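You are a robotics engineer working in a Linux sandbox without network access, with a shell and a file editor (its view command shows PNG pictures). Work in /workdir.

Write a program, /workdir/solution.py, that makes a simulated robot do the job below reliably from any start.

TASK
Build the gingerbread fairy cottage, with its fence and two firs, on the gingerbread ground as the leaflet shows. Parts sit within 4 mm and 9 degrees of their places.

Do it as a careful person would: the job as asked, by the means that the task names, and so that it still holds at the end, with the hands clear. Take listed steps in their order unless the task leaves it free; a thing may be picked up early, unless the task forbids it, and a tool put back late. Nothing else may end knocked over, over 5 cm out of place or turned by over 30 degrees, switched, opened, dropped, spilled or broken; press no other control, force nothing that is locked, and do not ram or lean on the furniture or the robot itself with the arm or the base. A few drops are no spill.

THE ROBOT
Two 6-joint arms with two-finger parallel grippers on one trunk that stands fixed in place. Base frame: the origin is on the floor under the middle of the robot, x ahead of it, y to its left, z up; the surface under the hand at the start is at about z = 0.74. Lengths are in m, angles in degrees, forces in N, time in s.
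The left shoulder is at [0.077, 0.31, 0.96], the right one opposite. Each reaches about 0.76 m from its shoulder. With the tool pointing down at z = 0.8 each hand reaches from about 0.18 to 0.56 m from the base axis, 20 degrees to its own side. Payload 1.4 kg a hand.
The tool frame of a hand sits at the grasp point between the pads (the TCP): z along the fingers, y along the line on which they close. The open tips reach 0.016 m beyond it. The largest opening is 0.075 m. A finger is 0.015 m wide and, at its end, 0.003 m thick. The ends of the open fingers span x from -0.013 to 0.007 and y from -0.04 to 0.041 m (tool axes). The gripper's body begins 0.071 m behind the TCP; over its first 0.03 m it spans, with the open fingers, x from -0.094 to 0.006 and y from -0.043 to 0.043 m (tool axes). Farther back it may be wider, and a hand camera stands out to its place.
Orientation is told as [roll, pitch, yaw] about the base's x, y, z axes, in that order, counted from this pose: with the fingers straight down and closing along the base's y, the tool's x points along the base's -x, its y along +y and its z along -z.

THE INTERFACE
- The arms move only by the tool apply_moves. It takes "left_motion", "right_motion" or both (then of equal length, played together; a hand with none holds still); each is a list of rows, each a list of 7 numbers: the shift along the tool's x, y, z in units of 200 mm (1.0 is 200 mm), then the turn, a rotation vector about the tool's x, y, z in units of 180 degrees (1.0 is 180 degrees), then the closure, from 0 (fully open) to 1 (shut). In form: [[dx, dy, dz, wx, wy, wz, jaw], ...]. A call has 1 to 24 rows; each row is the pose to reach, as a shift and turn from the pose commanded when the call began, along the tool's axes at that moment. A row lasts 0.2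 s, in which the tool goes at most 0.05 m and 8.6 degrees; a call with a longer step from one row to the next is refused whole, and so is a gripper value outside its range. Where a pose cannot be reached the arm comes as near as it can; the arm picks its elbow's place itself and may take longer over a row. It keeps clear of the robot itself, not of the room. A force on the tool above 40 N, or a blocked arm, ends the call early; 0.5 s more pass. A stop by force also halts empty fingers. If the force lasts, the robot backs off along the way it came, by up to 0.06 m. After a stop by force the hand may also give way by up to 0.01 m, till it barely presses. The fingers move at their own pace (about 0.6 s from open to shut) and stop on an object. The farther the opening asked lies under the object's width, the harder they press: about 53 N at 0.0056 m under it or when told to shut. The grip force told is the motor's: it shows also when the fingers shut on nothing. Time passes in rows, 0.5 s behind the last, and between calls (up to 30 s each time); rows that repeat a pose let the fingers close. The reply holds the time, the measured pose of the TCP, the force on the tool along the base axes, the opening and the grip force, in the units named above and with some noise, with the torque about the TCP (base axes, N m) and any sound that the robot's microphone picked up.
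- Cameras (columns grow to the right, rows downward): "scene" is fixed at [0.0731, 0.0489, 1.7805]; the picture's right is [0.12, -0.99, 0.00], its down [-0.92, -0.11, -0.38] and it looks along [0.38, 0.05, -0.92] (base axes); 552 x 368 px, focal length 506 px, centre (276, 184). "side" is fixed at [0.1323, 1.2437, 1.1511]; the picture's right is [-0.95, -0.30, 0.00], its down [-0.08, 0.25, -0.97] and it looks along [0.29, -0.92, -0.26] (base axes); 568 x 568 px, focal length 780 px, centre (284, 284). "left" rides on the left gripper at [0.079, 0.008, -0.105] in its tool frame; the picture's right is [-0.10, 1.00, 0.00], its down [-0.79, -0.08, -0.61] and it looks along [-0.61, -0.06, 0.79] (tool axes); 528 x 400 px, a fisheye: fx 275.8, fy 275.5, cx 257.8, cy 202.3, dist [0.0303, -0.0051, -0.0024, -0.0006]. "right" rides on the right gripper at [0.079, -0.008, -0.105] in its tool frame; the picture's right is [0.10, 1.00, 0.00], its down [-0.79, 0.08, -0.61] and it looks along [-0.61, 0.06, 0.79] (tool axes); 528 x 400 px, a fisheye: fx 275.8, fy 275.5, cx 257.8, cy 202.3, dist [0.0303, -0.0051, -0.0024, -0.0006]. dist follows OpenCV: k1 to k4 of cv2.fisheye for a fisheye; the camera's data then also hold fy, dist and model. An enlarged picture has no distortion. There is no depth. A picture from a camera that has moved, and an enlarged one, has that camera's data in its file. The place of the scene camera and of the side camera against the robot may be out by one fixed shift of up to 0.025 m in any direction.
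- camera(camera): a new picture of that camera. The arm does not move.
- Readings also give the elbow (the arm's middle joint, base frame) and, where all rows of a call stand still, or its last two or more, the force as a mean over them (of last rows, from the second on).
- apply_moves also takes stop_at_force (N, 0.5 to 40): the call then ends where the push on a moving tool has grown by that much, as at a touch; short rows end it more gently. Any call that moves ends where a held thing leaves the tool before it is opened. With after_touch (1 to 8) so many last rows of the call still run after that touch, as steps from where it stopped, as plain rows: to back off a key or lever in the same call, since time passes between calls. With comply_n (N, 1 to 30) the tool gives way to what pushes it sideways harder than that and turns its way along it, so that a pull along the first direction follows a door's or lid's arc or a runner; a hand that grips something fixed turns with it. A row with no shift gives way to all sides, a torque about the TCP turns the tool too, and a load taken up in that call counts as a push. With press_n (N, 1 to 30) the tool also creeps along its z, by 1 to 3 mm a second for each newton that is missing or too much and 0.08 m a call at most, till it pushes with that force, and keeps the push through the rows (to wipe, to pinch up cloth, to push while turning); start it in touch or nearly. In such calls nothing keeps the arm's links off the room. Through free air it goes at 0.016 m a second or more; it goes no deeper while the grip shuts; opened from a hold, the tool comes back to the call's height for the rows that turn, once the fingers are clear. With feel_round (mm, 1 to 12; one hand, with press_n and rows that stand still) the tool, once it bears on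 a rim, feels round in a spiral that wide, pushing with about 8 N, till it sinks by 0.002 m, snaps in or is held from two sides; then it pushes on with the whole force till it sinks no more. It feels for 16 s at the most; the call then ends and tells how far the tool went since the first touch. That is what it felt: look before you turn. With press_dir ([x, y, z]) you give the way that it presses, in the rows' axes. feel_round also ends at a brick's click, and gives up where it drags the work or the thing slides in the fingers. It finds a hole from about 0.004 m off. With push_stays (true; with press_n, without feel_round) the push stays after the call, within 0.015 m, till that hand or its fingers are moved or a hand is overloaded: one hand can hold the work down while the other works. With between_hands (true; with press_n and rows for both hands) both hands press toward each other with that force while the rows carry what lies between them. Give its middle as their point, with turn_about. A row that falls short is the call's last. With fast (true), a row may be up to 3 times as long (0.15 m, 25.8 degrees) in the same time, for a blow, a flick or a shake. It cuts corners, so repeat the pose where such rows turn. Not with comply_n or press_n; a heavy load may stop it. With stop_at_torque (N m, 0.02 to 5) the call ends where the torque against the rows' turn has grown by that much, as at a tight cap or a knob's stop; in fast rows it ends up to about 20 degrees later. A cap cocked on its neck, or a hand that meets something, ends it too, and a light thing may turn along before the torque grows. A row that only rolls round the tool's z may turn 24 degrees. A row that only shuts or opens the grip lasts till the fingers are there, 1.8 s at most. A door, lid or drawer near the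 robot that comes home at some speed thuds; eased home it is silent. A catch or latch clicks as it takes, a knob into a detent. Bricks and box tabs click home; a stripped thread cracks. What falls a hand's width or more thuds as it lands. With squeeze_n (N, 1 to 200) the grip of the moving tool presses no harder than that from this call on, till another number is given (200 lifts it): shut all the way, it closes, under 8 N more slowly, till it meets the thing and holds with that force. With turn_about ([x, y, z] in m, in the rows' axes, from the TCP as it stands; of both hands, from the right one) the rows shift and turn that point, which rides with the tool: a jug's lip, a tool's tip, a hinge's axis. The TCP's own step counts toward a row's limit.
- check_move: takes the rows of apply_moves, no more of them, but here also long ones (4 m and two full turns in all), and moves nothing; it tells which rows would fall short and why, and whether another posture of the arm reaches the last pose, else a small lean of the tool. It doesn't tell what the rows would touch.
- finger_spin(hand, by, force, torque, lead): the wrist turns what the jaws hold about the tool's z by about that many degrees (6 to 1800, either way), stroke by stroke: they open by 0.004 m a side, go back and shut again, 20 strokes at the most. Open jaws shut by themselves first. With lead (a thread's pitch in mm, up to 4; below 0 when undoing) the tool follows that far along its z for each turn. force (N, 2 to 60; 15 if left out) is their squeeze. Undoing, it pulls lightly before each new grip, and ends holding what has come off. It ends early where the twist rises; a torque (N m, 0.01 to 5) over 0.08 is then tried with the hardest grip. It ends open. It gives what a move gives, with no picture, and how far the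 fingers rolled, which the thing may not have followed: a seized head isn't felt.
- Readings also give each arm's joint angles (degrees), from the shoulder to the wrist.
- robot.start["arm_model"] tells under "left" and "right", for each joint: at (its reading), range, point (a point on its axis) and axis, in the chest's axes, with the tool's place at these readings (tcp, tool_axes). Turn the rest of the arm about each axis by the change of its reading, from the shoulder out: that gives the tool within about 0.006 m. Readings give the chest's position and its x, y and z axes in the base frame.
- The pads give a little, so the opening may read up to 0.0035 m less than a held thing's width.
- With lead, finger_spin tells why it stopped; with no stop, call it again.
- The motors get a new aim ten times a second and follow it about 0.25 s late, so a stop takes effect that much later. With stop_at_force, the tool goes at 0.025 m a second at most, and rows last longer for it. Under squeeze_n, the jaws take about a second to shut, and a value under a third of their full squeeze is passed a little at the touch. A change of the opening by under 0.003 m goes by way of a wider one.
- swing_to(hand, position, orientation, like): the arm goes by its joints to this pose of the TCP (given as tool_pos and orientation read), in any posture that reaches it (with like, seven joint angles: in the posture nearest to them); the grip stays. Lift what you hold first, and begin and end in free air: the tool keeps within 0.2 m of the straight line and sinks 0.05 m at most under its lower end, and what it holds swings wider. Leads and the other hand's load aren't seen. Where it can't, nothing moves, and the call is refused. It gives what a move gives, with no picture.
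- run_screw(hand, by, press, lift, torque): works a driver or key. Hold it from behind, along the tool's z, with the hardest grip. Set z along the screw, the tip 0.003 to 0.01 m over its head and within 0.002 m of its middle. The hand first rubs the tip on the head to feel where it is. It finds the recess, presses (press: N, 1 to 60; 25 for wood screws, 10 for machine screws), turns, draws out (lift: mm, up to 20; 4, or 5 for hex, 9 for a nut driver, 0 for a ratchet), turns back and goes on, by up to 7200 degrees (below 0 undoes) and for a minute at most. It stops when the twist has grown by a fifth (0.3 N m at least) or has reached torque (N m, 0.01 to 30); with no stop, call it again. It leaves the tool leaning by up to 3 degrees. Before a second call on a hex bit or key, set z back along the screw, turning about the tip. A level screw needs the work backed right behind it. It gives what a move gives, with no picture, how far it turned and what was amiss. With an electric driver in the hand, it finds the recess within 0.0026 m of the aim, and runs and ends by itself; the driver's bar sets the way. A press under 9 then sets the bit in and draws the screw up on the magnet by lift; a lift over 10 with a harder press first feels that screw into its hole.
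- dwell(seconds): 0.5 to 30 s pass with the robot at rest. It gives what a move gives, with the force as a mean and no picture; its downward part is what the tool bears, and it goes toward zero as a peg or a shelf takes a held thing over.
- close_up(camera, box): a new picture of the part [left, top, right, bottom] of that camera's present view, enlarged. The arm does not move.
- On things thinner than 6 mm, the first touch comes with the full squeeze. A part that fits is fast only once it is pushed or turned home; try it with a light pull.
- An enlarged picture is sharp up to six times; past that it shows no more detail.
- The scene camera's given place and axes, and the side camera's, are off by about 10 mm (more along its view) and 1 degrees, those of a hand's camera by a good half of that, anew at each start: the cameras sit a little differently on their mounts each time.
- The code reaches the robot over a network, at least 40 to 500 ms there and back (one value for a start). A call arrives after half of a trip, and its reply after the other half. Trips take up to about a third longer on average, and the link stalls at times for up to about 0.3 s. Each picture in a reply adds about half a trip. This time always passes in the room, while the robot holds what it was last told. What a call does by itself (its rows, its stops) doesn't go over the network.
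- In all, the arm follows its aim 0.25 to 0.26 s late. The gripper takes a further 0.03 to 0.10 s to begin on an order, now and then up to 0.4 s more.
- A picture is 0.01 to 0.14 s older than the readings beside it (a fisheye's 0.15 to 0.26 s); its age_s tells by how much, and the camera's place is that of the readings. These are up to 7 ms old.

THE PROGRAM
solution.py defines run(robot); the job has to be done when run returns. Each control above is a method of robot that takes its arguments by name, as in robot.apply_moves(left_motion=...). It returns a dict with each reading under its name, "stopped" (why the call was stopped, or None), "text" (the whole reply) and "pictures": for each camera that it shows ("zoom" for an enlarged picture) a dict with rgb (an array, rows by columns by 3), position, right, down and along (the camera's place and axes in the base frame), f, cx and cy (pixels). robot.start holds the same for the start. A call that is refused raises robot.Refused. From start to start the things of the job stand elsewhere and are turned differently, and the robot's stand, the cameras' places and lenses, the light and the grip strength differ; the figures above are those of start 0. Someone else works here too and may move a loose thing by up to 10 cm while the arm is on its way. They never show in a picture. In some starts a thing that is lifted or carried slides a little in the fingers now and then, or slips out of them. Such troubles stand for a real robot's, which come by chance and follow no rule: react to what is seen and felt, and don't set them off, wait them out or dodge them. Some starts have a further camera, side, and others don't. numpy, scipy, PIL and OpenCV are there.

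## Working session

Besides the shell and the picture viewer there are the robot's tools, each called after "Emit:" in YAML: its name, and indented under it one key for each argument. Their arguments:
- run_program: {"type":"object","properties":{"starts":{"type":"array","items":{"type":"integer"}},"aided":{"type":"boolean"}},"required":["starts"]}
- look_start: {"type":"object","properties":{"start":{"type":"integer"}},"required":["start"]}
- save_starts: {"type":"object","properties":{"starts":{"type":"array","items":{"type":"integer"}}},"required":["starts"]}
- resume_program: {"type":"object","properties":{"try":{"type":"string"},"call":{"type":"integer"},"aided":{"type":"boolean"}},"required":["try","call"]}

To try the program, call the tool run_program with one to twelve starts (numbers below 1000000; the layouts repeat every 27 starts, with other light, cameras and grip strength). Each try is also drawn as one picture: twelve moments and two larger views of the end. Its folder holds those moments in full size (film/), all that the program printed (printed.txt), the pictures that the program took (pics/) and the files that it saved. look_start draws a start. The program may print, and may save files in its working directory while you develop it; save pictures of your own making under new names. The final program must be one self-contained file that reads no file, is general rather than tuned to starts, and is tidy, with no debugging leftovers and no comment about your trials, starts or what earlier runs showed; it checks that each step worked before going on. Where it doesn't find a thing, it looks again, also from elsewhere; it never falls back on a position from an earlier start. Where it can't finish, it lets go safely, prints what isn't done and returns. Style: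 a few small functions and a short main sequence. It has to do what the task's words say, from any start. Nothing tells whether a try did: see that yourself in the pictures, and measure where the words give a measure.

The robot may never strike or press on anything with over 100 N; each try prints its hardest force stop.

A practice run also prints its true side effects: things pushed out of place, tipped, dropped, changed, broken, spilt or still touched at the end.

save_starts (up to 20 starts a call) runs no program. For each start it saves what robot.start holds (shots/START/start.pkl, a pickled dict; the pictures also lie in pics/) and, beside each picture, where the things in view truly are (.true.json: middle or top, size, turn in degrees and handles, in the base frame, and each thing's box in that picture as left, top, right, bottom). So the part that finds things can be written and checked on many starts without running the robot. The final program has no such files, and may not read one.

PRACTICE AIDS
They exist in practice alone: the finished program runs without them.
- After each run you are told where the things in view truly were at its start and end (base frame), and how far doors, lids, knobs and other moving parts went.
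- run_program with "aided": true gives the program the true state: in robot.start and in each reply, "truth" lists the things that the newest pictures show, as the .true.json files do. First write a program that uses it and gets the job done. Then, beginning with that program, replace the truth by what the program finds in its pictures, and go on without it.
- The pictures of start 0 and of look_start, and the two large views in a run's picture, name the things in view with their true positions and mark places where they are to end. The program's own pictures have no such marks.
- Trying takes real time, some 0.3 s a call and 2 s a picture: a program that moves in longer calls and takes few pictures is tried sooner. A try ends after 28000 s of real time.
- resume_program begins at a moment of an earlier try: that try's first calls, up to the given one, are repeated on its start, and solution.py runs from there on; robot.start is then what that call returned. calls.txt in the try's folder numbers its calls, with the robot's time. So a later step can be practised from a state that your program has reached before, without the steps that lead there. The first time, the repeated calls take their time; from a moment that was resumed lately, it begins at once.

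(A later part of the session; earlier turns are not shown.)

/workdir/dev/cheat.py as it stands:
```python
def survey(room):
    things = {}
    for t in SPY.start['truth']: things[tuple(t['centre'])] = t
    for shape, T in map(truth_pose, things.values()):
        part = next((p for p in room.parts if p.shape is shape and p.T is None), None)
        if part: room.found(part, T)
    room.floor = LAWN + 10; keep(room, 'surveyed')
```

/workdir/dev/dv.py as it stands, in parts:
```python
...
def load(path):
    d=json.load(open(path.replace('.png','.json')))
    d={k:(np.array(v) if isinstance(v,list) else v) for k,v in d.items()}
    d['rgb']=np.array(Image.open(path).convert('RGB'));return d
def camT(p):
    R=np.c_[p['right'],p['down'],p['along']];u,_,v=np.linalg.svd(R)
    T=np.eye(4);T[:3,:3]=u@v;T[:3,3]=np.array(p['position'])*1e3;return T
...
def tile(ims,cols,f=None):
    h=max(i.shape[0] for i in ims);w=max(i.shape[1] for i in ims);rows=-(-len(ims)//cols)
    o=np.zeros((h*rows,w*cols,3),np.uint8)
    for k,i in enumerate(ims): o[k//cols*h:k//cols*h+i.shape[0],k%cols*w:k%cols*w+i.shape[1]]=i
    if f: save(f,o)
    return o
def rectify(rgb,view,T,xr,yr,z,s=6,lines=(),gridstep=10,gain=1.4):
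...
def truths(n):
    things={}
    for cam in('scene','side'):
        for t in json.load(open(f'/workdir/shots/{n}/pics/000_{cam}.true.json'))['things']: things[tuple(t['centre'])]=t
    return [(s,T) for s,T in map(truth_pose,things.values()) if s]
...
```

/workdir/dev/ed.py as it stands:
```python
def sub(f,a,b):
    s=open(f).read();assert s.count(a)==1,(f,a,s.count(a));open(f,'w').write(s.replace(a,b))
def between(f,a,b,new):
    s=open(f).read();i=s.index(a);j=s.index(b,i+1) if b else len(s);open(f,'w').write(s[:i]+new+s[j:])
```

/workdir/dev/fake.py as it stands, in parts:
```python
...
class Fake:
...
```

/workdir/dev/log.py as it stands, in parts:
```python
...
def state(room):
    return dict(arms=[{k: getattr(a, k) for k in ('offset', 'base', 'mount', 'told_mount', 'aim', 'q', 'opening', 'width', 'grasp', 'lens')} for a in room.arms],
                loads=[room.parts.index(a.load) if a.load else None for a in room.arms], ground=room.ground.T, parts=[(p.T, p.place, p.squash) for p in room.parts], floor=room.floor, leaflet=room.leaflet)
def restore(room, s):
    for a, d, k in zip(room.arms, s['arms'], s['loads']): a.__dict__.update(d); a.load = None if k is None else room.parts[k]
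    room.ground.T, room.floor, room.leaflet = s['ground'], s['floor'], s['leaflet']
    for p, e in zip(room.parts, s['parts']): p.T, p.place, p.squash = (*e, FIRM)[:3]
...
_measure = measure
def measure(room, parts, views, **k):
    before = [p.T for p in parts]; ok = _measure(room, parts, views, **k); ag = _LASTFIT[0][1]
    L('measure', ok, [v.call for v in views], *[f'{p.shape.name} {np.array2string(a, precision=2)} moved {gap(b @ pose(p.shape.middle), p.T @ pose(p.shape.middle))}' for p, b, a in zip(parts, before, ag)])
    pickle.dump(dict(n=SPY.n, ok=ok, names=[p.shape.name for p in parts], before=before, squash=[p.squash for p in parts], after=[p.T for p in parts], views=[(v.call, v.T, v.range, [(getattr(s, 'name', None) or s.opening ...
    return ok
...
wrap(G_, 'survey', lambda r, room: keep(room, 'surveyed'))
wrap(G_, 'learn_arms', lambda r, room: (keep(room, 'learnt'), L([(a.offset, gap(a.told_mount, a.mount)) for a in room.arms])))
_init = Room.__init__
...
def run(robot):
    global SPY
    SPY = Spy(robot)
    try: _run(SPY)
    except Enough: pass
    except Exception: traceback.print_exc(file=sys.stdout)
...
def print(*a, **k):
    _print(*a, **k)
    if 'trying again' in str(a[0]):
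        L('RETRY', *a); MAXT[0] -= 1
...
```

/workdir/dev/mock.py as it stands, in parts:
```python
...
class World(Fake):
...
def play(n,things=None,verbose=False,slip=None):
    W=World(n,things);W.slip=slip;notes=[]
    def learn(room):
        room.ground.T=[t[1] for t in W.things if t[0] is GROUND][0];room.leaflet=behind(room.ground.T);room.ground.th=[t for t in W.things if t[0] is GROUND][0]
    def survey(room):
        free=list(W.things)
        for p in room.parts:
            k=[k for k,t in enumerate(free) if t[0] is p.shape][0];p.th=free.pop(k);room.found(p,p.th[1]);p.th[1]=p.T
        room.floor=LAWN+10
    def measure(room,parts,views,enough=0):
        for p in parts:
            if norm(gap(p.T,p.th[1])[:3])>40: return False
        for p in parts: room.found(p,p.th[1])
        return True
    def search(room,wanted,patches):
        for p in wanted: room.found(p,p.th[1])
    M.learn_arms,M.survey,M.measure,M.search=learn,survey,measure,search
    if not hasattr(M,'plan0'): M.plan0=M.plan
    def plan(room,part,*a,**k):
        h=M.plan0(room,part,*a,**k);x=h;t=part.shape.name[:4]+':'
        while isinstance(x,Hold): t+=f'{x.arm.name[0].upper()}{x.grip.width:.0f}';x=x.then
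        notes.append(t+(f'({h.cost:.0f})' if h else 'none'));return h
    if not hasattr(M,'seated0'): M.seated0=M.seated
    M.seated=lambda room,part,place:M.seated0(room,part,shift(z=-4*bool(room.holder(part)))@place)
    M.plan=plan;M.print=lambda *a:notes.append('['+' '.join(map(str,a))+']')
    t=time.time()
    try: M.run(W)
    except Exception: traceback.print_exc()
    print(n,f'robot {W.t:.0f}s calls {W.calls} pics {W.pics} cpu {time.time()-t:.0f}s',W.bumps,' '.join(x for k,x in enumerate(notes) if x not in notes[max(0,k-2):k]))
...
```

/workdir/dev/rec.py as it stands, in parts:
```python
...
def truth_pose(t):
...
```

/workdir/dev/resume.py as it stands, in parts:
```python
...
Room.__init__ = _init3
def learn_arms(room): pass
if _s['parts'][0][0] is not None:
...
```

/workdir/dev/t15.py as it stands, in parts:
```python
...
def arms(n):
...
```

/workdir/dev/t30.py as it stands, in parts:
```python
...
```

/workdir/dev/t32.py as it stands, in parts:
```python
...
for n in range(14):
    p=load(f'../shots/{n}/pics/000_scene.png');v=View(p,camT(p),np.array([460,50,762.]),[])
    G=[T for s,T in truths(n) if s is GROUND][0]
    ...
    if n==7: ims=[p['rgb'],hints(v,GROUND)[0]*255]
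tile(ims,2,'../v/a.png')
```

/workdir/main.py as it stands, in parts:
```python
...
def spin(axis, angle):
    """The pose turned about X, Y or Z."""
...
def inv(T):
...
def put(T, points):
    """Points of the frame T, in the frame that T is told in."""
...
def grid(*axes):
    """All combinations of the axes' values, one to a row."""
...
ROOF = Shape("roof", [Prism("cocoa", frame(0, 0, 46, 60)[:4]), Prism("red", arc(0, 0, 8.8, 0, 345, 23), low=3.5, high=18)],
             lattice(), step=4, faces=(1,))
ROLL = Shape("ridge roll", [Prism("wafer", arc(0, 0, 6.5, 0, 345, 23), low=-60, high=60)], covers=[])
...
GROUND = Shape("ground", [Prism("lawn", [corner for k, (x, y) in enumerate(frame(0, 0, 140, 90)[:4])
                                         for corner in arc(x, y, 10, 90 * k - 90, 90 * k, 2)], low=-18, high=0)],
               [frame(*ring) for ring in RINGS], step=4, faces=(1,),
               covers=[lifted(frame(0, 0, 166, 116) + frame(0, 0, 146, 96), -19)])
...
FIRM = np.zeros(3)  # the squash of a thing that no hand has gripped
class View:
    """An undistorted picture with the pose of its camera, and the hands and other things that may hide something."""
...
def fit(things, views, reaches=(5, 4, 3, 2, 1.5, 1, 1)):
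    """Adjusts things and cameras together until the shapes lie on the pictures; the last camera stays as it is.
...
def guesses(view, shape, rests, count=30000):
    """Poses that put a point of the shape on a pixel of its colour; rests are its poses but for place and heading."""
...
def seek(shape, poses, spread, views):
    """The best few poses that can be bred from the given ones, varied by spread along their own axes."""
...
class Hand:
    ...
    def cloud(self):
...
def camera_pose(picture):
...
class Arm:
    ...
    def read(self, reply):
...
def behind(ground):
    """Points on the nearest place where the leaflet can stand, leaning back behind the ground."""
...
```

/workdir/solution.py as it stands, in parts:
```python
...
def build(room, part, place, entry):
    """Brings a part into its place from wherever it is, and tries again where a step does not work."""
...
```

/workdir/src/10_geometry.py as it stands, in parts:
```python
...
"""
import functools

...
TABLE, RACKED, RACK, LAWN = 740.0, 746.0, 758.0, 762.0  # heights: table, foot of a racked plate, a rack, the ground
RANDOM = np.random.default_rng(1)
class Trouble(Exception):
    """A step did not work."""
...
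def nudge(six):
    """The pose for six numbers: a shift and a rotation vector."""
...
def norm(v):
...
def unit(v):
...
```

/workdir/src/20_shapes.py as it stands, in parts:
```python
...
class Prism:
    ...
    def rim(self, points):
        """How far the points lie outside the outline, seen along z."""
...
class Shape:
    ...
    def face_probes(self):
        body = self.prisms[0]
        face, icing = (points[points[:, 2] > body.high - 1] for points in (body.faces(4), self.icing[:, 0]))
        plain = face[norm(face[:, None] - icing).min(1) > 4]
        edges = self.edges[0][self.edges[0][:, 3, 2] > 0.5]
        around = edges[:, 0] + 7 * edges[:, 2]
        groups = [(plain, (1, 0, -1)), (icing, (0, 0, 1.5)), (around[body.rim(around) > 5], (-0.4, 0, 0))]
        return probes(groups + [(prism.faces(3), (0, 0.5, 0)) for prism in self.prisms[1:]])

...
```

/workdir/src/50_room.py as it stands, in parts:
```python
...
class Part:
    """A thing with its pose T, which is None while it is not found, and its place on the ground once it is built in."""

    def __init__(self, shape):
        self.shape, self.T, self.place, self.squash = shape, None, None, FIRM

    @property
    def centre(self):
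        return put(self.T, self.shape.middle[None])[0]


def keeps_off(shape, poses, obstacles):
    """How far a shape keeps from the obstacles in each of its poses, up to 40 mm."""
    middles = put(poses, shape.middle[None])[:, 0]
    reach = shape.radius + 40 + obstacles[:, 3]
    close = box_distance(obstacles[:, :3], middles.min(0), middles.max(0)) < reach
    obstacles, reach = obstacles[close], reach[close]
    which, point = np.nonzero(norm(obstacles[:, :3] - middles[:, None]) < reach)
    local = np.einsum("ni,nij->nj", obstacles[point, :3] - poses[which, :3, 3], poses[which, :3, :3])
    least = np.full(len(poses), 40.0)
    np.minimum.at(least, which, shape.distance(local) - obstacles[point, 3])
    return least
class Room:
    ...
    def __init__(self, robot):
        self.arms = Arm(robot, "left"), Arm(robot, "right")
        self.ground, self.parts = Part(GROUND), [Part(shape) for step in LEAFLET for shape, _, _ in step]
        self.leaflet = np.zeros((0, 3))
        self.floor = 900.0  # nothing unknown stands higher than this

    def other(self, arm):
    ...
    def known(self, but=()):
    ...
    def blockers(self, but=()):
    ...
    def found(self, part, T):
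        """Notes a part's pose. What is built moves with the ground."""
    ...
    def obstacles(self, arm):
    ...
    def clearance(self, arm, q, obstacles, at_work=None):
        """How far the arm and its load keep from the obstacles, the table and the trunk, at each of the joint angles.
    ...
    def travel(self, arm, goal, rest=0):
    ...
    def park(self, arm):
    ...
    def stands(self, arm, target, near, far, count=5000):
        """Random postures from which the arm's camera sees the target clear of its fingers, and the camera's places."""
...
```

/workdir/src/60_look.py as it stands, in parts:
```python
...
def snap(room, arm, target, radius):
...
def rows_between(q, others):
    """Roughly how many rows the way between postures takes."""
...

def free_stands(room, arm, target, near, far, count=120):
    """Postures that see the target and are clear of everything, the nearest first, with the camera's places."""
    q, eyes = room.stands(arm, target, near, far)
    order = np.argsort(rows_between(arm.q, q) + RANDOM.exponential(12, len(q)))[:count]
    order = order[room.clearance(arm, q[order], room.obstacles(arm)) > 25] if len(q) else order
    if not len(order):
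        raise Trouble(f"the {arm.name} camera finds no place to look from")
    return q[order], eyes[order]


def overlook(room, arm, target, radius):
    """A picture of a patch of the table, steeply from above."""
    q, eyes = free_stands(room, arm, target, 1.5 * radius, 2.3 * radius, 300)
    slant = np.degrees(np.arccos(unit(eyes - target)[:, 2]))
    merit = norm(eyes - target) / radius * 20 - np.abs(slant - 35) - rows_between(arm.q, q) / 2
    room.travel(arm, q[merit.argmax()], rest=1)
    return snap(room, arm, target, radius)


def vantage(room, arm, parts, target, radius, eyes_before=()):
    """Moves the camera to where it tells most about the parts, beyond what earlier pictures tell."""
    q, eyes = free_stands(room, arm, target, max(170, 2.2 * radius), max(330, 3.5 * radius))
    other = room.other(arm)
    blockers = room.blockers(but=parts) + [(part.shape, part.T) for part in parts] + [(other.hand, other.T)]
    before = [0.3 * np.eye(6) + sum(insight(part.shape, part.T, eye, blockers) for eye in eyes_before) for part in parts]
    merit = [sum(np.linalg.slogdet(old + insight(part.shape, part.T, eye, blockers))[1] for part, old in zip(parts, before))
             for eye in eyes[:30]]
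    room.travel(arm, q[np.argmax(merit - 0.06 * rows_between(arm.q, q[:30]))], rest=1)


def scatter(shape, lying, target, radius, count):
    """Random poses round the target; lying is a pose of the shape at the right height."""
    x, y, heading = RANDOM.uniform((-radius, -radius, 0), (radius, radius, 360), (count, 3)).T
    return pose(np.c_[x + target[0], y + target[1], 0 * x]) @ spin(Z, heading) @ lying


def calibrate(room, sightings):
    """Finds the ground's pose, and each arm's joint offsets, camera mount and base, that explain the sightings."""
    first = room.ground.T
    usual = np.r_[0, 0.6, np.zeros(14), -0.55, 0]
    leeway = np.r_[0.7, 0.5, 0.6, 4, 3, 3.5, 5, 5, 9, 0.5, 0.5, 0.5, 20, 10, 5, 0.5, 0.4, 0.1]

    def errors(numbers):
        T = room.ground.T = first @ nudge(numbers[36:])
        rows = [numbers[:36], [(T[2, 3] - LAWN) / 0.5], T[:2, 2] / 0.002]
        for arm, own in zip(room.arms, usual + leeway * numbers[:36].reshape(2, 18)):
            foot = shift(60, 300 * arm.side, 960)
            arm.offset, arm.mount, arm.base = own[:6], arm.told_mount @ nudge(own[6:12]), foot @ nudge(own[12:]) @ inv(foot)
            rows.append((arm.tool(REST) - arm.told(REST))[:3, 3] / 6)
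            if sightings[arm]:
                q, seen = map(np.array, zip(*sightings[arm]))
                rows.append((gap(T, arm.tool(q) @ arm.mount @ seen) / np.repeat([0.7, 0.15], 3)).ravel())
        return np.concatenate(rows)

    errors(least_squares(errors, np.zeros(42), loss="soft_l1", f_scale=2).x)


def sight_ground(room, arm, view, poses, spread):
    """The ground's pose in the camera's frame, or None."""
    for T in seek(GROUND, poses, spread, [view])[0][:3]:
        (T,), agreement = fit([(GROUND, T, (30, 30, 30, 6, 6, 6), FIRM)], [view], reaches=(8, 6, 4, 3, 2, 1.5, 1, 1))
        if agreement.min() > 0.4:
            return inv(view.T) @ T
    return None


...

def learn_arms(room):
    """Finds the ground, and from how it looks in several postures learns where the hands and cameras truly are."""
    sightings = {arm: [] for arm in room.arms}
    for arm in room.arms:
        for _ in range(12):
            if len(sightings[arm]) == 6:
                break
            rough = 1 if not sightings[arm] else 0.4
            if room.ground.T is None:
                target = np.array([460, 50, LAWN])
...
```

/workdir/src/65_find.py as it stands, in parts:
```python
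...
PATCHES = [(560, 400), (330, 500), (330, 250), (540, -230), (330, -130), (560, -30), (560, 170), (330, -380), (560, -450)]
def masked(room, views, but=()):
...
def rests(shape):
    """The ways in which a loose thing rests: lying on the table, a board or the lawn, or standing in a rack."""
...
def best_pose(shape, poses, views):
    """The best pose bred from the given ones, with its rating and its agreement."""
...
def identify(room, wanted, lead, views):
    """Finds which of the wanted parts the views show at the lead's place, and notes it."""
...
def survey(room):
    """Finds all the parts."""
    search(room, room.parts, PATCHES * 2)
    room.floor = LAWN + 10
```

View /workdir/v/a.png

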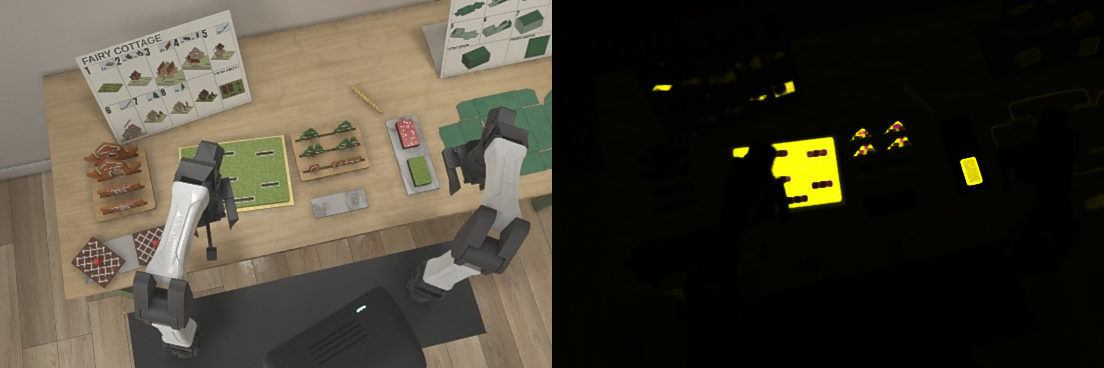

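```bash
cd /workdir/dev; cat > t33.py <<'E'
from dv import *
for n in range(14):
    things={}
    for cam in('scene','side'):
        try:
            for t in json.load(open(f'/workdir/shots/{n}/pics/000_{cam}.true.json'))['things']: things[tuple(t.get('centre',t.get('top')))]=t
        except FileNotFoundError: pass
    s=''
    for c,t in things.items():
        sh=truth_pose(t)[0] if 'centre' in t and 'tilt' in t or 'ground' in t['name'] or 'roll' in t['name'] else None
        if sh in(GROUND,ROLL) or not any(k in t['name'] for k in('gable','wall','fir ','fence','door','roof','board','brownie','cake')) or 'rack' in t['name']: s+=f" {t['name'][-9:]}{tuple(int(x*1e3) for x in c)[:3 if c[2]>.8 else 2]}/{t.get('yaw')}".replace(', ',',')
    print(n,s)
E
python3 t33.py; python3 -c "
import json
print([t for t in json.load(open('/workdir/shots/7/pics/000_scene.true.json'))['things'] if 'leaf' in t['name']])"
```

```text
0  ad ground(470,77)/-9.0 idge roll(301,-168)/88.0
1  ad ground(528,126)/-88.0 idge roll(366,-278)/-25.0
2  ad ground(537,172)/-176.0 idge roll(604,-14)/-81.0
3  ad ground(470,125)/11.0 idge roll(635,-107)/12.0
4  ad ground(522,49)/-90.0 idge roll(354,-15)/0.0
5  ad ground(526,104)/-87.0 idge roll(302,-120)/103.0
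6  ad ground(402,57)/-165.0 idge roll(364,-176)/-172.0
7  ad ground(495,99)/-95.0 idge roll(648,-346)/123.0
8  ad ground(476,65)/-93.0 idge roll(289,-143)/-78.0
9  ad ground(359,-22)/11.0 idge roll(529,-337)/-19.0
10  ad ground(518,13)/-88.0 idge roll(627,-235)/-33.0
11  ad ground(402,6)/-91.0 idge roll(665,-317)/-179.0 ying rack(395,-292)/-91.0
12  ad ground(498,110)/-90.0 idge roll(260,-122)/138.0
13  ad ground(514,94)/-90.0 idge roll(306,1)/-151.0
[]
```

```bash
cd /workdir/dev; cat > t34.py <<'E'
from dv import *
ims=[]
for n in range(14):
    p=load(f'../shots/{n}/pics/000_scene.png');v=View(p,camT(p),np.array([460,50,762.]),[])
    G=[T for s,T in truths(n) if s is GROUND][0]
    B=behind(G);W=spin(Z,-90);s=.27
    im=rectify(p['rgb'],v,W,(-650,650),(200,1000),740,s=s,gridstep=0,gain=1)
    for P,c in((B[B[:,2]==740],(255,0,0)),(grid(np.arange(300,1000,100),np.arange(-600,601,100),(740,)),(0,0,255))):
        for x,y,z in put(inv(W),P): cv2.circle(im,(int((x+650)*s),int((1000-y)*s)),1,c,-1)
    cv2.putText(im,str(n),(2,14),0,.5,(255,0,255),2);ims.append(im)
tile(ims,4,'../v/a.png')
E
python3 t34.py
```

```text
(no output)
```

View /workdir/v/a.png

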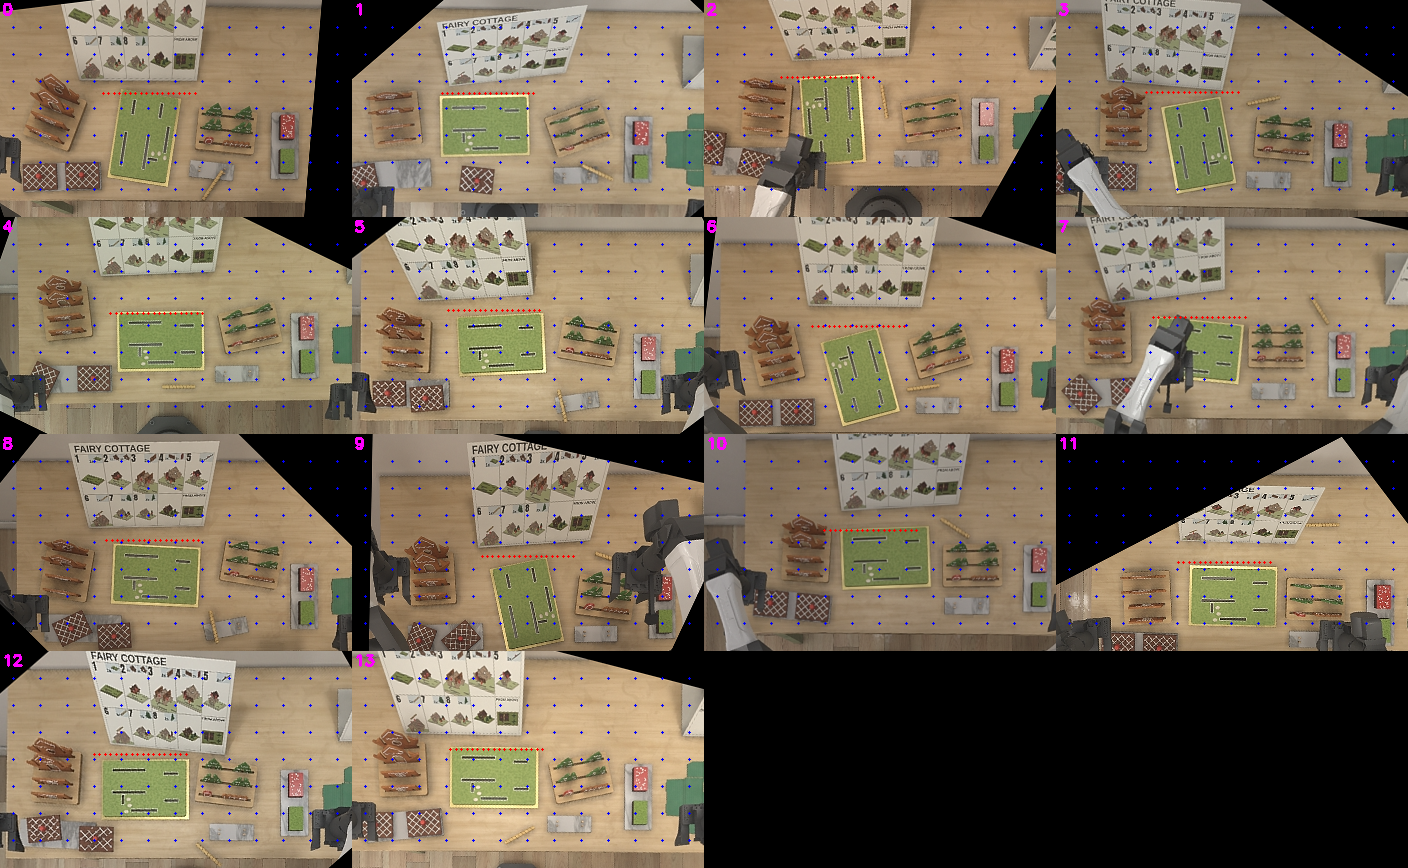

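```bash
cd /workdir; cat dev/ed.py; cat > /tmp/e1.py <<'E'
exec(open('dev/ed.py').read())
f='src/60_look.py'
between(f,'def free_stands','def vantage','''def free_stands(room, arm, target, near, far, count=120):
    """Postures that see the target and are clear of everything, the nearest first, with the camera's places."""
    for farther in 1, 1.4, 2:
        q, eyes = room.stands(arm, target, near, far * farther)
        order = np.argsort(rows_between(arm.q, q) + RANDOM.exponential(12, len(q)))[:round(count * farther ** 2)]
        order = order[room.clearance(arm, q[order], room.obstacles(arm)) > 25] if len(q) else order
        if len(order):
            return q[order], eyes[order]
    raise Trouble(f"the {arm.name} camera finds no place to look from")


def overlook(room, arm, target, radius, heading):
    """A picture of a patch of the table, steeply from above and as nearly as can be along the heading."""
    q, eyes = free_stands(room, arm, target, 1.5 * radius, 2.3 * radius, 300)
    astray = np.degrees(np.arccos(unit(eyes - target) @ (spin(Z, heading) @ spin(Y, -35))[:3, 2]))
    room.travel(arm, q[np.argmax(norm(eyes - target) / radius * 20 - astray - rows_between(arm.q, q) / 3)], rest=1)
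    return snap(room, arm, target, radius)


''')
between(f,'def scatter','def calibrate','')
between(f,'def sight_ground','zzzz','') if 0 else None
s=open(f).read();s=s[:s.index('def sight_ground')]+'''def glimpse(robot):
    """Roughly where the fixed camera sees the ground; failing that, the middle of the table."""
    middle, picture = np.array([460, 50, LAWN]), robot.camera(camera="scene")["pictures"]["scene"]
    view = View(picture, camera_pose(picture), middle, [])
    T, rating, _ = best_pose(GROUND, guesses(view, GROUND, rests(GROUND)), [view])
    return np.r_[T[:2, 3], LAWN] if rating > 0.6 else middle


def sight_ground(room, view, rough):
    """The ground's pose in the camera's frame, or None. rough is how unsure it still is, from 0 to 1."""
    if room.ground.T is None:
        poses = guesses(view, GROUND, rests(GROUND))
    else:
        poses = room.ground.T @ nudge(RANDOM.normal(size=(8000, 6)) * (30, 30, 10, 2, 2, 3) * rough)
    for T in seek(GROUND, poses, np.array([6, 6, 10, 2, 2, 3]), [view])[0][:3] if len(poses) else ():
        (T,), agreement = fit([(GROUND, T, (30, 30, 30, 6, 6, 6), FIRM)], [view], reaches=(8, 6, 4, 3, 2, 1.5, 1, 1))
        if agreement.min() > 0.4:
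            return inv(view.T) @ T
    return None


def learn_arms(room, lead):
    """Finds the ground, and from how it looks in several postures learns where the hands and cameras truly are."""
    sightings = {arm: [] for arm in room.arms}
    for arm in room.arms:
        for look in range(20):
            target = lead + RANDOM.normal(size=3) * (12, 12, 0) * look if room.ground.T is None else room.ground.T[:3, 3]
            rough = 0.4 if sightings[arm] else 1
            q, _ = free_stands(room, arm, target, 280, 420, 300)
            novelty = np.min([norm((q - old) * (1, 1, 1, 1, 1, 0.6)) for old, _ in sightings[arm] + [(arm.q, 0)]], 0)
            room.travel(arm, q[np.argmax(novelty * bool(look) - rows_between(arm.q, q))], rest=1)
            view = snap(room, arm, target, 160 + 50 * rough)
            seen = sight_ground(room, view, rough)
            if seen is not None:
                sightings[arm].append((arm.q, seen))
                room.ground.T = view.T @ seen if room.ground.T is None else room.ground.T
                calibrate(room, sightings)
                room.fence_off_leaflet()
            if len(sightings[arm]) == 6:
                break
        else:
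            raise Trouble("the ground is not to be found")
        room.park(arm)


'''
open(f,'w').write(s)
f='src/50_room.py'
sub(f,'''        self.floor = 900.0  # nothing unknown stands higher than this
''','''
    @property
    def floor(self):
        """Nothing unknown stands higher than this."""
        lost = [part.shape for part in self.parts if part.T is None and part.shape not in (ROOF, ROLL)]
        return max([LAWN + 10] + [RACK + shape.cloud[:, 1].max() for shape in lost])

    def fence_off_leaflet(self):
        """Notes the nearest place where the leaflet can stand, leaning back behind the ground and the parts."""
        y, up = grid(self.ground.T[1, 3] + np.arange(-250, 451, 20), np.arange(0, 270, 20)).T
        foot = put(self.ground.T, grid((-160, 160), (-110, 110), (0,)))[:, 0].max() + 10 + 0 * y
        for part in self.known():
            foot = np.maximum(foot, (np.abs(y - part.centre[1]) < 150) * (put(part.T, part.shape.cloud)[:, 0].max() + 40))
        self.leaflet = np.c_[foot + 0.45 * up, y, TABLE + up]
''')
f='src/65_find.py'
between(f,'def search','def measure','''def follow_leads(room, arm, wanted, overview, least):
    """Looks closer at whatever in the overview resembles a wanted part with at least that rating and agreement."""
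    for shape in dict.fromkeys(part.shape for part in wanted):
        mistaken = []
        while any(part.T is None and part.shape is shape for part in wanted) and len(mistaken) < 3:
            overview.blockers = overview.hands + room.blockers() + mistaken
            lead = Part(shape)
            lead.T, *merits = best_pose(shape, guesses(overview, shape, rests(shape)), [overview])
            if np.any(np.less(merits, least)):
                break
            vantage(room, arm, [lead], lead.centre, shape.radius + 35, [overview.T[:3, 3]])
            if not identify(room, wanted, lead, masked(room, [overview, snap(room, arm, lead.centre, shape.radius + 35)])):
                mistaken.append((shape, lead.T))


def search(room, wanted, patches):
    """Looks over the patches of the table, each time round from another side and less choosily, until all are found."""
    for heading, least in (0, (0.8, 0.3)), (60, (0.7, 0.15)), (-60, (0.6, 0)):
        for x, y in patches:
            arm = room.arms[int(y < 50)]
            arm = room.other(arm) if arm.load else arm
            with contextlib.suppress(Trouble):
                follow_leads(room, arm, wanted, overlook(room, arm, np.array([x, y, LAWN]), 200, heading), least)
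            if all(part.T is not None for part in wanted):
                return
    raise Trouble("not to be found: " + ", ".join(part.shape.name for part in wanted if part.T is None))


''')
sub(f,'''    search(room, room.parts, PATCHES * 2)
    room.floor = LAWN + 10
''','''    search(room, room.parts, PATCHES)
    room.fence_off_leaflet()
''')
sub('src/10_geometry.py','import functools','import contextlib\nimport functools')
sub('src/20_shapes.py','''        groups = [(plain, (1, 0, -1)), (icing, (0, 0, 1.5)), (around[body.rim(around) > 5], (-0.4, 0, 0))]''',
'''        alone = 1.5 if self.colour == "red" else 0.4  # other parts may show behind one of their own colour
        groups = [(plain, (1, 0, -1)), (icing, (0, 0, 1.5)), (around[body.rim(around) > 5], (-alone, 0, 0))]''')
sub('src/80_work.py','learn_arms(room)\n','learn_arms(room, glimpse(robot))\n')
sub('dev/log.py',", floor=room.floor","")
sub('dev/log.py',"room.ground.T, room.floor, room.leaflet = s['ground'], s['floor'], s['leaflet']","room.ground.T, room.leaflet = s['ground'], s['leaflet']")
sub('dev/log.py',"'learn_arms', lambda r, room:","'learn_arms', lambda r, room, lead:")
sub('dev/cheat.py',"room.floor = LAWN + 10;","room.fence_off_leaflet();")
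sub('dev/resume.py',"def learn_arms(room): pass","def learn_arms(room, lead): pass\ndef glimpse(robot): pass")
sub('dev/mock.py',"def learn(room):","def learn(room,lead):")
sub('dev/mock.py',"room.leaflet=behind(room.ground.T);","")
sub('dev/mock.py',"room.floor=LAWN+10","room.fence_off_leaflet()")
sub('dev/mock.py',"    M.learn_arms,","    M.glimpse=lambda r:0\n    M.learn_arms,")
E
python3 /tmp/e1.py; ./build.sh dev/rec.py dev/log.py; python3 -c "import solution"; rm -f log.txt meas.pkl; cd dev; python3 t30.py; python3 mock.py 9
```

```text
def sub(f,a,b):
    s=open(f).read();assert s.count(a)==1,(f,a,s.count(a));open(f,'w').write(s.replace(a,b))
def between(f,a,b,new):
    s=open(f).read();i=s.index(a);j=s.index(b,i+1) if b else len(s);open(f,'w').write(s[:i]+new+s[j:])
53 528 528 1.03 1256 0.77 0.11 [[0.7]] [-0.19] [0.46 0.31 2.21 4.49]
55 528 528 2.56 27301 1.6 0.81 [[0.31]] [1.1] [0.74 0.28 2.08 4.33]
63 528 528 2.3 28332 0.82 0.07 [[0.4]] [0.11] [0.3  0.28 2.32 4.66]
65 528 528 1.05 25846 0.78 0.11 [[0.65]] [0.14] [0.6  0.3  2.22 4.49]
67 528 528 2.58 28729 0.76 0.45 [[0.57]] [-0.22] [0.62 0.13 2.28 4.7 ]
69 528 528 2.33 29000 0.75 0.13 [[0.65]] [-0.03] [0.78 0.18 2.08 4.38]
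71 528 528 1.21 27959 0.75 0.0 [[0.57]] [-0.23] [0.67 0.14 2.23 4.62]
83 528 528 0.51 1171 0.67 0.13 [[0.54]] [-0.07] [0.32 0.13 2.25 4.66]
9 robot 788s calls 450 pics 104 cpu 63s {'r>roof': np.float64(-1.7)} door:L7(1) wind:L72(4) wall:L7(3) wall:L7(4) fenc:R7(1) door:R7(4) roof:L18(4) roof:L18(2) ridg:R13(3) fork:R38(4) poin:R38(5) poin:R38(8)
```

Emit:
run_program:
  starts: [9,8,7]
  aided: true

```text
start 9: the program ran to its end; ended at 6 s after 5 calls; force stops 0; side effects: none; picture: runs/016_start9/film.png
truly, at the start (base frame, m): gingerbread ground middle [0.359, -0.022, 0.751], turned 11.0 degrees; doorway gable middle [0.487, 0.331, 0.811], turned -87.0 degrees; window gable middle [0.536, 0.333, 0.811], turned -87.0 degrees; cottage door middle [0.34, -0.245, 0.775], turned -98.0 degrees; cottage fence middle [0.327, -0.342, 0.771], turned -98.0 degrees; cottage wall middle [0.382, 0.326, 0.776], turned -87.0 degrees; forked fir half middle [0.389, -0.262, 0.788], turned -98.0 degrees; pointed fir half middle [0.438, -0.269, 0.792], turned -98.0 degrees; cottage wall middle [0.432, 0.328, 0.776], turned -87.0 degrees; forked fir half middle [0.375, -0.365, 0.788], turned -98.0 degrees; pointed fir half middle [0.424, -0.372, 0.792], turned -98.0 degrees; cottage roof middle [0.227, 0.378, 0.76], turned -111.0 degrees; cottage roof middle [0.232, 0.226, 0.76], turned 39.0 degrees; wafer ridge roll middle [0.529, -0.337, 0.746], turned -19.0 degrees; marble roof board middle [0.241, 0.284, 0.744], turned -89.0 degrees; marble wafer board middle [0.248, -0.28, 0.748], turned -90.0 degrees
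truly, at the end (base frame, m): gingerbread ground middle [0.359, -0.022, 0.751], turned 11.0 degrees; doorway gable middle [0.487, 0.331, 0.811], turned -87.0 degrees; window gable middle [0.536, 0.333, 0.811], turned -87.0 degrees; cottage door middle [0.34, -0.245, 0.775], turned -98.0 degrees; cottage fence middle [0.327, -0.342, 0.771], turned -98.0 degrees; cottage wall middle [0.382, 0.326, 0.776], turned -87.0 degrees; forked fir half middle [0.389, -0.262, 0.788], turned -98.0 degrees; pointed fir half middle [0.438, -0.269, 0.792], turned -98.0 degrees; cottage wall middle [0.432, 0.328, 0.776], turned -87.0 degrees; forked fir half middle [0.375, -0.365, 0.788], turned -98.0 degrees; pointed fir half middle [0.424, -0.372, 0.792], turned -98.0 degrees; cottage roof middle [0.227, 0.378, 0.76], turned -111.0 degrees; cottage roof middle [0.232, 0.226, 0.76], turned 39.0 degrees; wafer ridge roll middle [0.529, -0.337, 0.746], turned -19.0 degrees; moss brownie middle [0.288, -0.53, 0.758], turned -90.0 degrees; marble brownie board middle [0.348, -0.53, 0.744], turned -90.0 degrees
Traceback (most recent call last):
  File "solution.py", line 1514, in run
    try: _run(SPY)
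         ~~~~^^^^^
  File "solution.py", line 1424, in run
    learn_arms(room, glimpse(robot))
                     ~~~~~~~^^^^^^^
  File "solution.py", line 945, in glimpse
    T, rating, _ = best_pose(GROUND, guesses(view, GROUND, rests(GROUND)), [view])
                   ~~~~~~~~~^^^^^^^^^^^^^^^^^^^^^^^^^^^^^^^^^^^^^^^^^^^^^^^^^^^^^^
  File "solution.py", line 1466, in new
    after(r, *a, **k); return r
    ~~~~~^^^^^^^^^^^^
  File "solution.py", line 1487, in <lambda>
    wrap(G_, 'best_pose', lambda r, shape, poses, views: r[1] > 0.8 and r[2] > .25 and L(' pose', shape.name, [v.call for v in views], put(r[0], shape.middle[None])[0], f'{r[1]:.2f} {r[2]:.2f}'))
                                                                                                               ^^^^^^
AttributeError: 'View' object has no attribute 'call'
end t=6 calls=5 cpu=2 built=0

start 8: the program ran to its end; ended at 6 s after 5 calls; force stops 0; side effects: none; picture: runs/016_start8/film.png
truly, at the start (base frame, m): gingerbread ground middle [0.476, 0.065, 0.751], turned -93.0 degrees; doorway gable middle [0.515, 0.381, 0.811], turned -100.0 degrees; window gable middle [0.564, 0.373, 0.811], turned -100.0 degrees; cottage door middle [0.476, -0.213, 0.775], turned -100.0 degrees; cottage fence middle [0.46, -0.308, 0.771], turned -100.0 degrees; cottage wall middle [0.412, 0.399, 0.776], turned -100.0 degrees; forked fir half middle [0.524, -0.231, 0.788], turned -100.0 degrees; pointed fir half middle [0.573, -0.239, 0.792], turned -100.0 degrees; cottage wall middle [0.461, 0.391, 0.776], turned -100.0 degrees; forked fir half middle [0.506, -0.333, 0.788], turned -100.0 degrees; pointed fir half middle [0.555, -0.342, 0.792], turned -100.0 degrees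; cottage roof middle [0.284, 0.369, 0.76], turned -155.0 degrees; cottage roof middle [0.255, 0.217, 0.76], turned -176.0 degrees; wafer ridge roll middle [0.289, -0.143, 0.761], turned -78.0 degrees; moss brownie middle [0.338, -0.48, 0.758], turned -90.0 degrees; marble roof board middle [0.284, 0.331, 0.744], turned -91.0 degrees
truly, at the end (base frame, m): gingerbread ground middle [0.476, 0.065, 0.751], turned -93.0 degrees; doorway gable middle [0.515, 0.381, 0.811], turned -100.0 degrees; window gable middle [0.564, 0.373, 0.811], turned -100.0 degrees; cottage door middle [0.476, -0.213, 0.775], turned -100.0 degrees; cottage fence middle [0.46, -0.308, 0.771], turned -100.0 degrees; cottage wall middle [0.412, 0.399, 0.776], turned -100.0 degrees; forked fir half middle [0.524, -0.231, 0.788], turned -100.0 degrees; pointed fir half middle [0.573, -0.239, 0.792], turned -100.0 degrees; cottage wall middle [0.461, 0.391, 0.776], turned -100.0 degrees; forked fir half middle [0.506, -0.333, 0.788], turned -100.0 degrees; pointed fir half middle [0.555, -0.342, 0.792], turned -100.0 degrees; cottage roof middle [0.284, 0.369, 0.76], turned -155.0 degrees; cottage roof middle [0.255, 0.217, 0.76], turned -176.0 degrees; wafer ridge roll middle [0.289, -0.143, 0.761], turned -78.0 degrees; moss brownie middle [0.338, -0.48, 0.758], turned -90.0 degrees; marble roof board middle [0.284, 0.331, 0.744], turned -91.0 degrees
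Traceback (most recent call last):
  File "solution.py", line 1514, in run
    try: _run(SPY)
         ~~~~^^^^^
  File "solution.py", line 1424, in run
    learn_arms(room, glimpse(robot))
                     ~~~~~~~^^^^^^^
  File "solution.py", line 945, in glimpse
    T, rating, _ = best_pose(GROUND, guesses(view, GROUND, rests(GROUND)), [view])
                   ~~~~~~~~~^^^^^^^^^^^^^^^^^^^^^^^^^^^^^^^^^^^^^^^^^^^^^^^^^^^^^^
  File "solution.py", line 1466, in new
    after(r, *a, **k); return r
    ~~~~~^^^^^^^^^^^^
  File "solution.py", line 1487, in <lambda>
    wrap(G_, 'best_pose', lambda r, shape, poses, views: r[1] > 0.8 and r[2] > .25 and L(' pose', shape.name, [v.call for v in views], put(r[0], shape.middle[None])[0], f'{r[1]:.2f} {r[2]:.2f}'))
                                                                                                               ^^^^^^
AttributeError: 'View' object has no attribute 'call'
end t=6 calls=5 cpu=2 built=0

start 7: the program ran to its end; ended at 6 s after 5 calls; force stops 0; side effects: none; picture: runs/016_start7/film.png
truly, at the start (base frame, m): gingerbread ground middle [0.495, 0.099, 0.751], turned -95.0 degrees; doorway gable middle [0.568, 0.428, 0.811], turned -88.0 degrees; window gable middle [0.617, 0.429, 0.811], turned -88.0 degrees; cottage door middle [0.458, -0.128, 0.775], turned -90.0 degrees; cottage fence middle [0.458, -0.225, 0.771], turned -90.0 degrees; cottage wall middle [0.463, 0.424, 0.776], turned -88.0 degrees; forked fir half middle [0.508, -0.138, 0.788], turned -90.0 degrees; pointed fir half middle [0.558, -0.138, 0.792], turned -90.0 degrees; cottage wall middle [0.513, 0.426, 0.776], turned -88.0 degrees; forked fir half middle [0.508, -0.242, 0.788], turned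 -90.0 degrees; pointed fir half middle [0.558, -0.242, 0.792], turned -90.0 degrees; cottage roof middle [0.328, 0.52, 0.76], turned 133.0 degrees; cottage roof middle [0.344, 0.354, 0.76], turned 4.0 degrees; wafer ridge roll middle [0.648, -0.346, 0.746], turned 123.0 degrees; moss brownie middle [0.388, -0.43, 0.758], turned -90.0 degrees; marble brownie board middle [0.448, -0.43, 0.744], turned -90.0 degrees
truly, at the end (base frame, m): gingerbread ground middle [0.495, 0.099, 0.751], turned -95.0 degrees; doorway gable middle [0.568, 0.428, 0.811], turned -88.0 degrees; window gable middle [0.617, 0.429, 0.811], turned -88.0 degrees; cottage door middle [0.458, -0.128, 0.775], turned -90.0 degrees; cottage fence middle [0.458, -0.225, 0.771], turned -90.0 degrees; cottage wall middle [0.463, 0.424, 0.776], turned -88.0 degrees; forked fir half middle [0.508, -0.138, 0.788], turned -90.0 degrees; pointed fir half middle [0.558, -0.138, 0.792], turned -90.0 degrees; cottage wall middle [0.513, 0.426, 0.776], turned -88.0 degrees; forked fir half middle [0.508, -0.242, 0.788], turned -90.0 degrees; pointed fir half middle [0.558, -0.242, 0.792], turned -90.0 degrees; cottage roof middle [0.328, 0.52, 0.76], turned 133.0 degrees; cottage roof middle [0.344, 0.354, 0.76], turned 4.0 degrees; wafer ridge roll middle [0.648, -0.346, 0.746], turned 123.0 degrees; marble roof board middle [0.338, 0.428, 0.744], turned -86.0 degrees; moss brownie middle [0.388, -0.43, 0.758], turned -90.0 degrees
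Traceback (most recent call last):
  File "solution.py", line 1514, in run
    try: _run(SPY)
         ~~~~^^^^^
  File "solution.py", line 1424, in run
    learn_arms(room, glimpse(robot))
                     ~~~~~~~^^^^^^^
  File "solution.py", line 945, in glimpse
    T, rating, _ = best_pose(GROUND, guesses(view, GROUND, rests(GROUND)), [view])
                   ~~~~~~~~~^^^^^^^^^^^^^^^^^^^^^^^^^^^^^^^^^^^^^^^^^^^^^^^^^^^^^^
  File "solution.py", line 1466, in new
    after(r, *a, **k); return r
    ~~~~~^^^^^^^^^^^^
  File "solution.py", line 1487, in <lambda>
    wrap(G_, 'best_pose', lambda r, shape, poses, views: r[1] > 0.8 and r[2] > .25 and L(' pose', shape.name, [v.call for v in views], put(r[0], shape.middle[None])[0], f'{r[1]:.2f} {r[2]:.2f}'))
                                                                                                               ^^^^^^
AttributeError: 'View' object has no attribute 'call'
end t=6 calls=5 cpu=2 built=0
```

```bash
cd /workdir; sed -i "s/\[v.call for v in views\], put(r\[0\]/[getattr(v, 'call', 0) for v in views], put(r[0]/" dev/log.py; cat dev/fake.py; cat build.sh
```

```text
"kinematic stand-in for the robot: checks rows, gives blank pictures"
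from dv import *
class Refused(Exception): pass
class Fake:
    Refused=Refused
    def __init__(s,n):
        s.start=pickle.load(open(f'/workdir/shots/{n}/start.pkl','rb'));s.t=0;s.T={};s.w={'left':.075,'right':.075};s.mount={};s.calls=0
        for h in s.w:
            T=pose(np.array(s.start[h+'_tool_pos'])*1e3);T[:3,:3]=Rotation.from_euler('xyz',s.start[h+'_orientation'],degrees=True).as_matrix();s.T[h]=T@DOWN
            s.mount[h]=inv(s.T[h])@camera_pose(s.start['pictures'][h])
    def reply(s):
        r={'t':s.t,'stopped':None};s.calls+=1
        for h in s.w:
            r[h+'_tool_pos']=s.T[h][:3,3]/1e3;r[h+'_orientation']=Rotation.from_matrix((s.T[h]@inv(DOWN))[:3,:3]).as_euler('xyz',degrees=True);r[h+'_width']=s.w[h];r[h+'_contact_force']=[0,0,0];r[h+'_finger_force']=0
        return r
    def swing_to(s,hand,position,orientation): return s.reply()
    def apply_moves(s,**kw):
        for h in s.w:
            if h+'_motion' in kw:
                rows=np.array(kw[h+'_motion']);assert 1<=len(rows)<=24
                T=s.T[h]@nudge(np.r_[np.zeros((1,6)),rows[:,:6]]*(200,200,200,180,180,180));g=gap(T[:-1],T[1:])
                assert norm(g[:,:3]).max()<50 and norm(g[:,3:]).max()<8.6,g
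                s.T[h]=T[-1];s.w[h]=.075*(1-rows[-1,6]);s.t+=.2*len(rows)+.8
        return s.reply()
    def close_up(s,camera,box):
        C=s.T[camera]@s.mount[camera];s.t+=2.5
        return {'pictures':{'zoom':dict(rgb=np.zeros((528,528,3),np.uint8),f=600,cx=264,cy=264,position=C[:3,3]/1e3,right=C[:3,0],down=C[:3,1],along=C[:3,2])}}
#!/bin/bash
# build.sh [dev appendix...] : main.py = src/*.py ; solution.py = main.py (+ appendix)
cd /workdir; cat src/*.py > main.py
if [ "$1" = none ]; then exit; fi
cat main.py $@ > solution.py
```

```bash
cd /workdir; sed -i "s/^    def swing_to(s,hand,position,orientation): return s.reply()/&\n    def camera(s,camera): return {'pictures':{camera:s.start['pictures'][camera]}}/" dev/fake.py
cat > dev/smoke.py <<'E'
"runs solution.py on blank pictures until it gives up"
from fake import *
import os;os.chdir('/tmp');import solution
F=Fake(9);F.start['truth']=[];old=F.close_up
def cu(**k):
    if F.t>40: raise solution.Enough
    return old(**k)
F.close_up=cu;solution.run(F)
E
cat > mk.sh <<'E'
#!/bin/bash
cd /workdir; ./build.sh dev/rec.py dev/log.py "$@"; cd dev; python3 smoke.py 2>&1 | tail -5
E
chmod +x mk.sh; ./mk.sh
```

```text
end t=42 calls=16 cpu=4 built=0
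```

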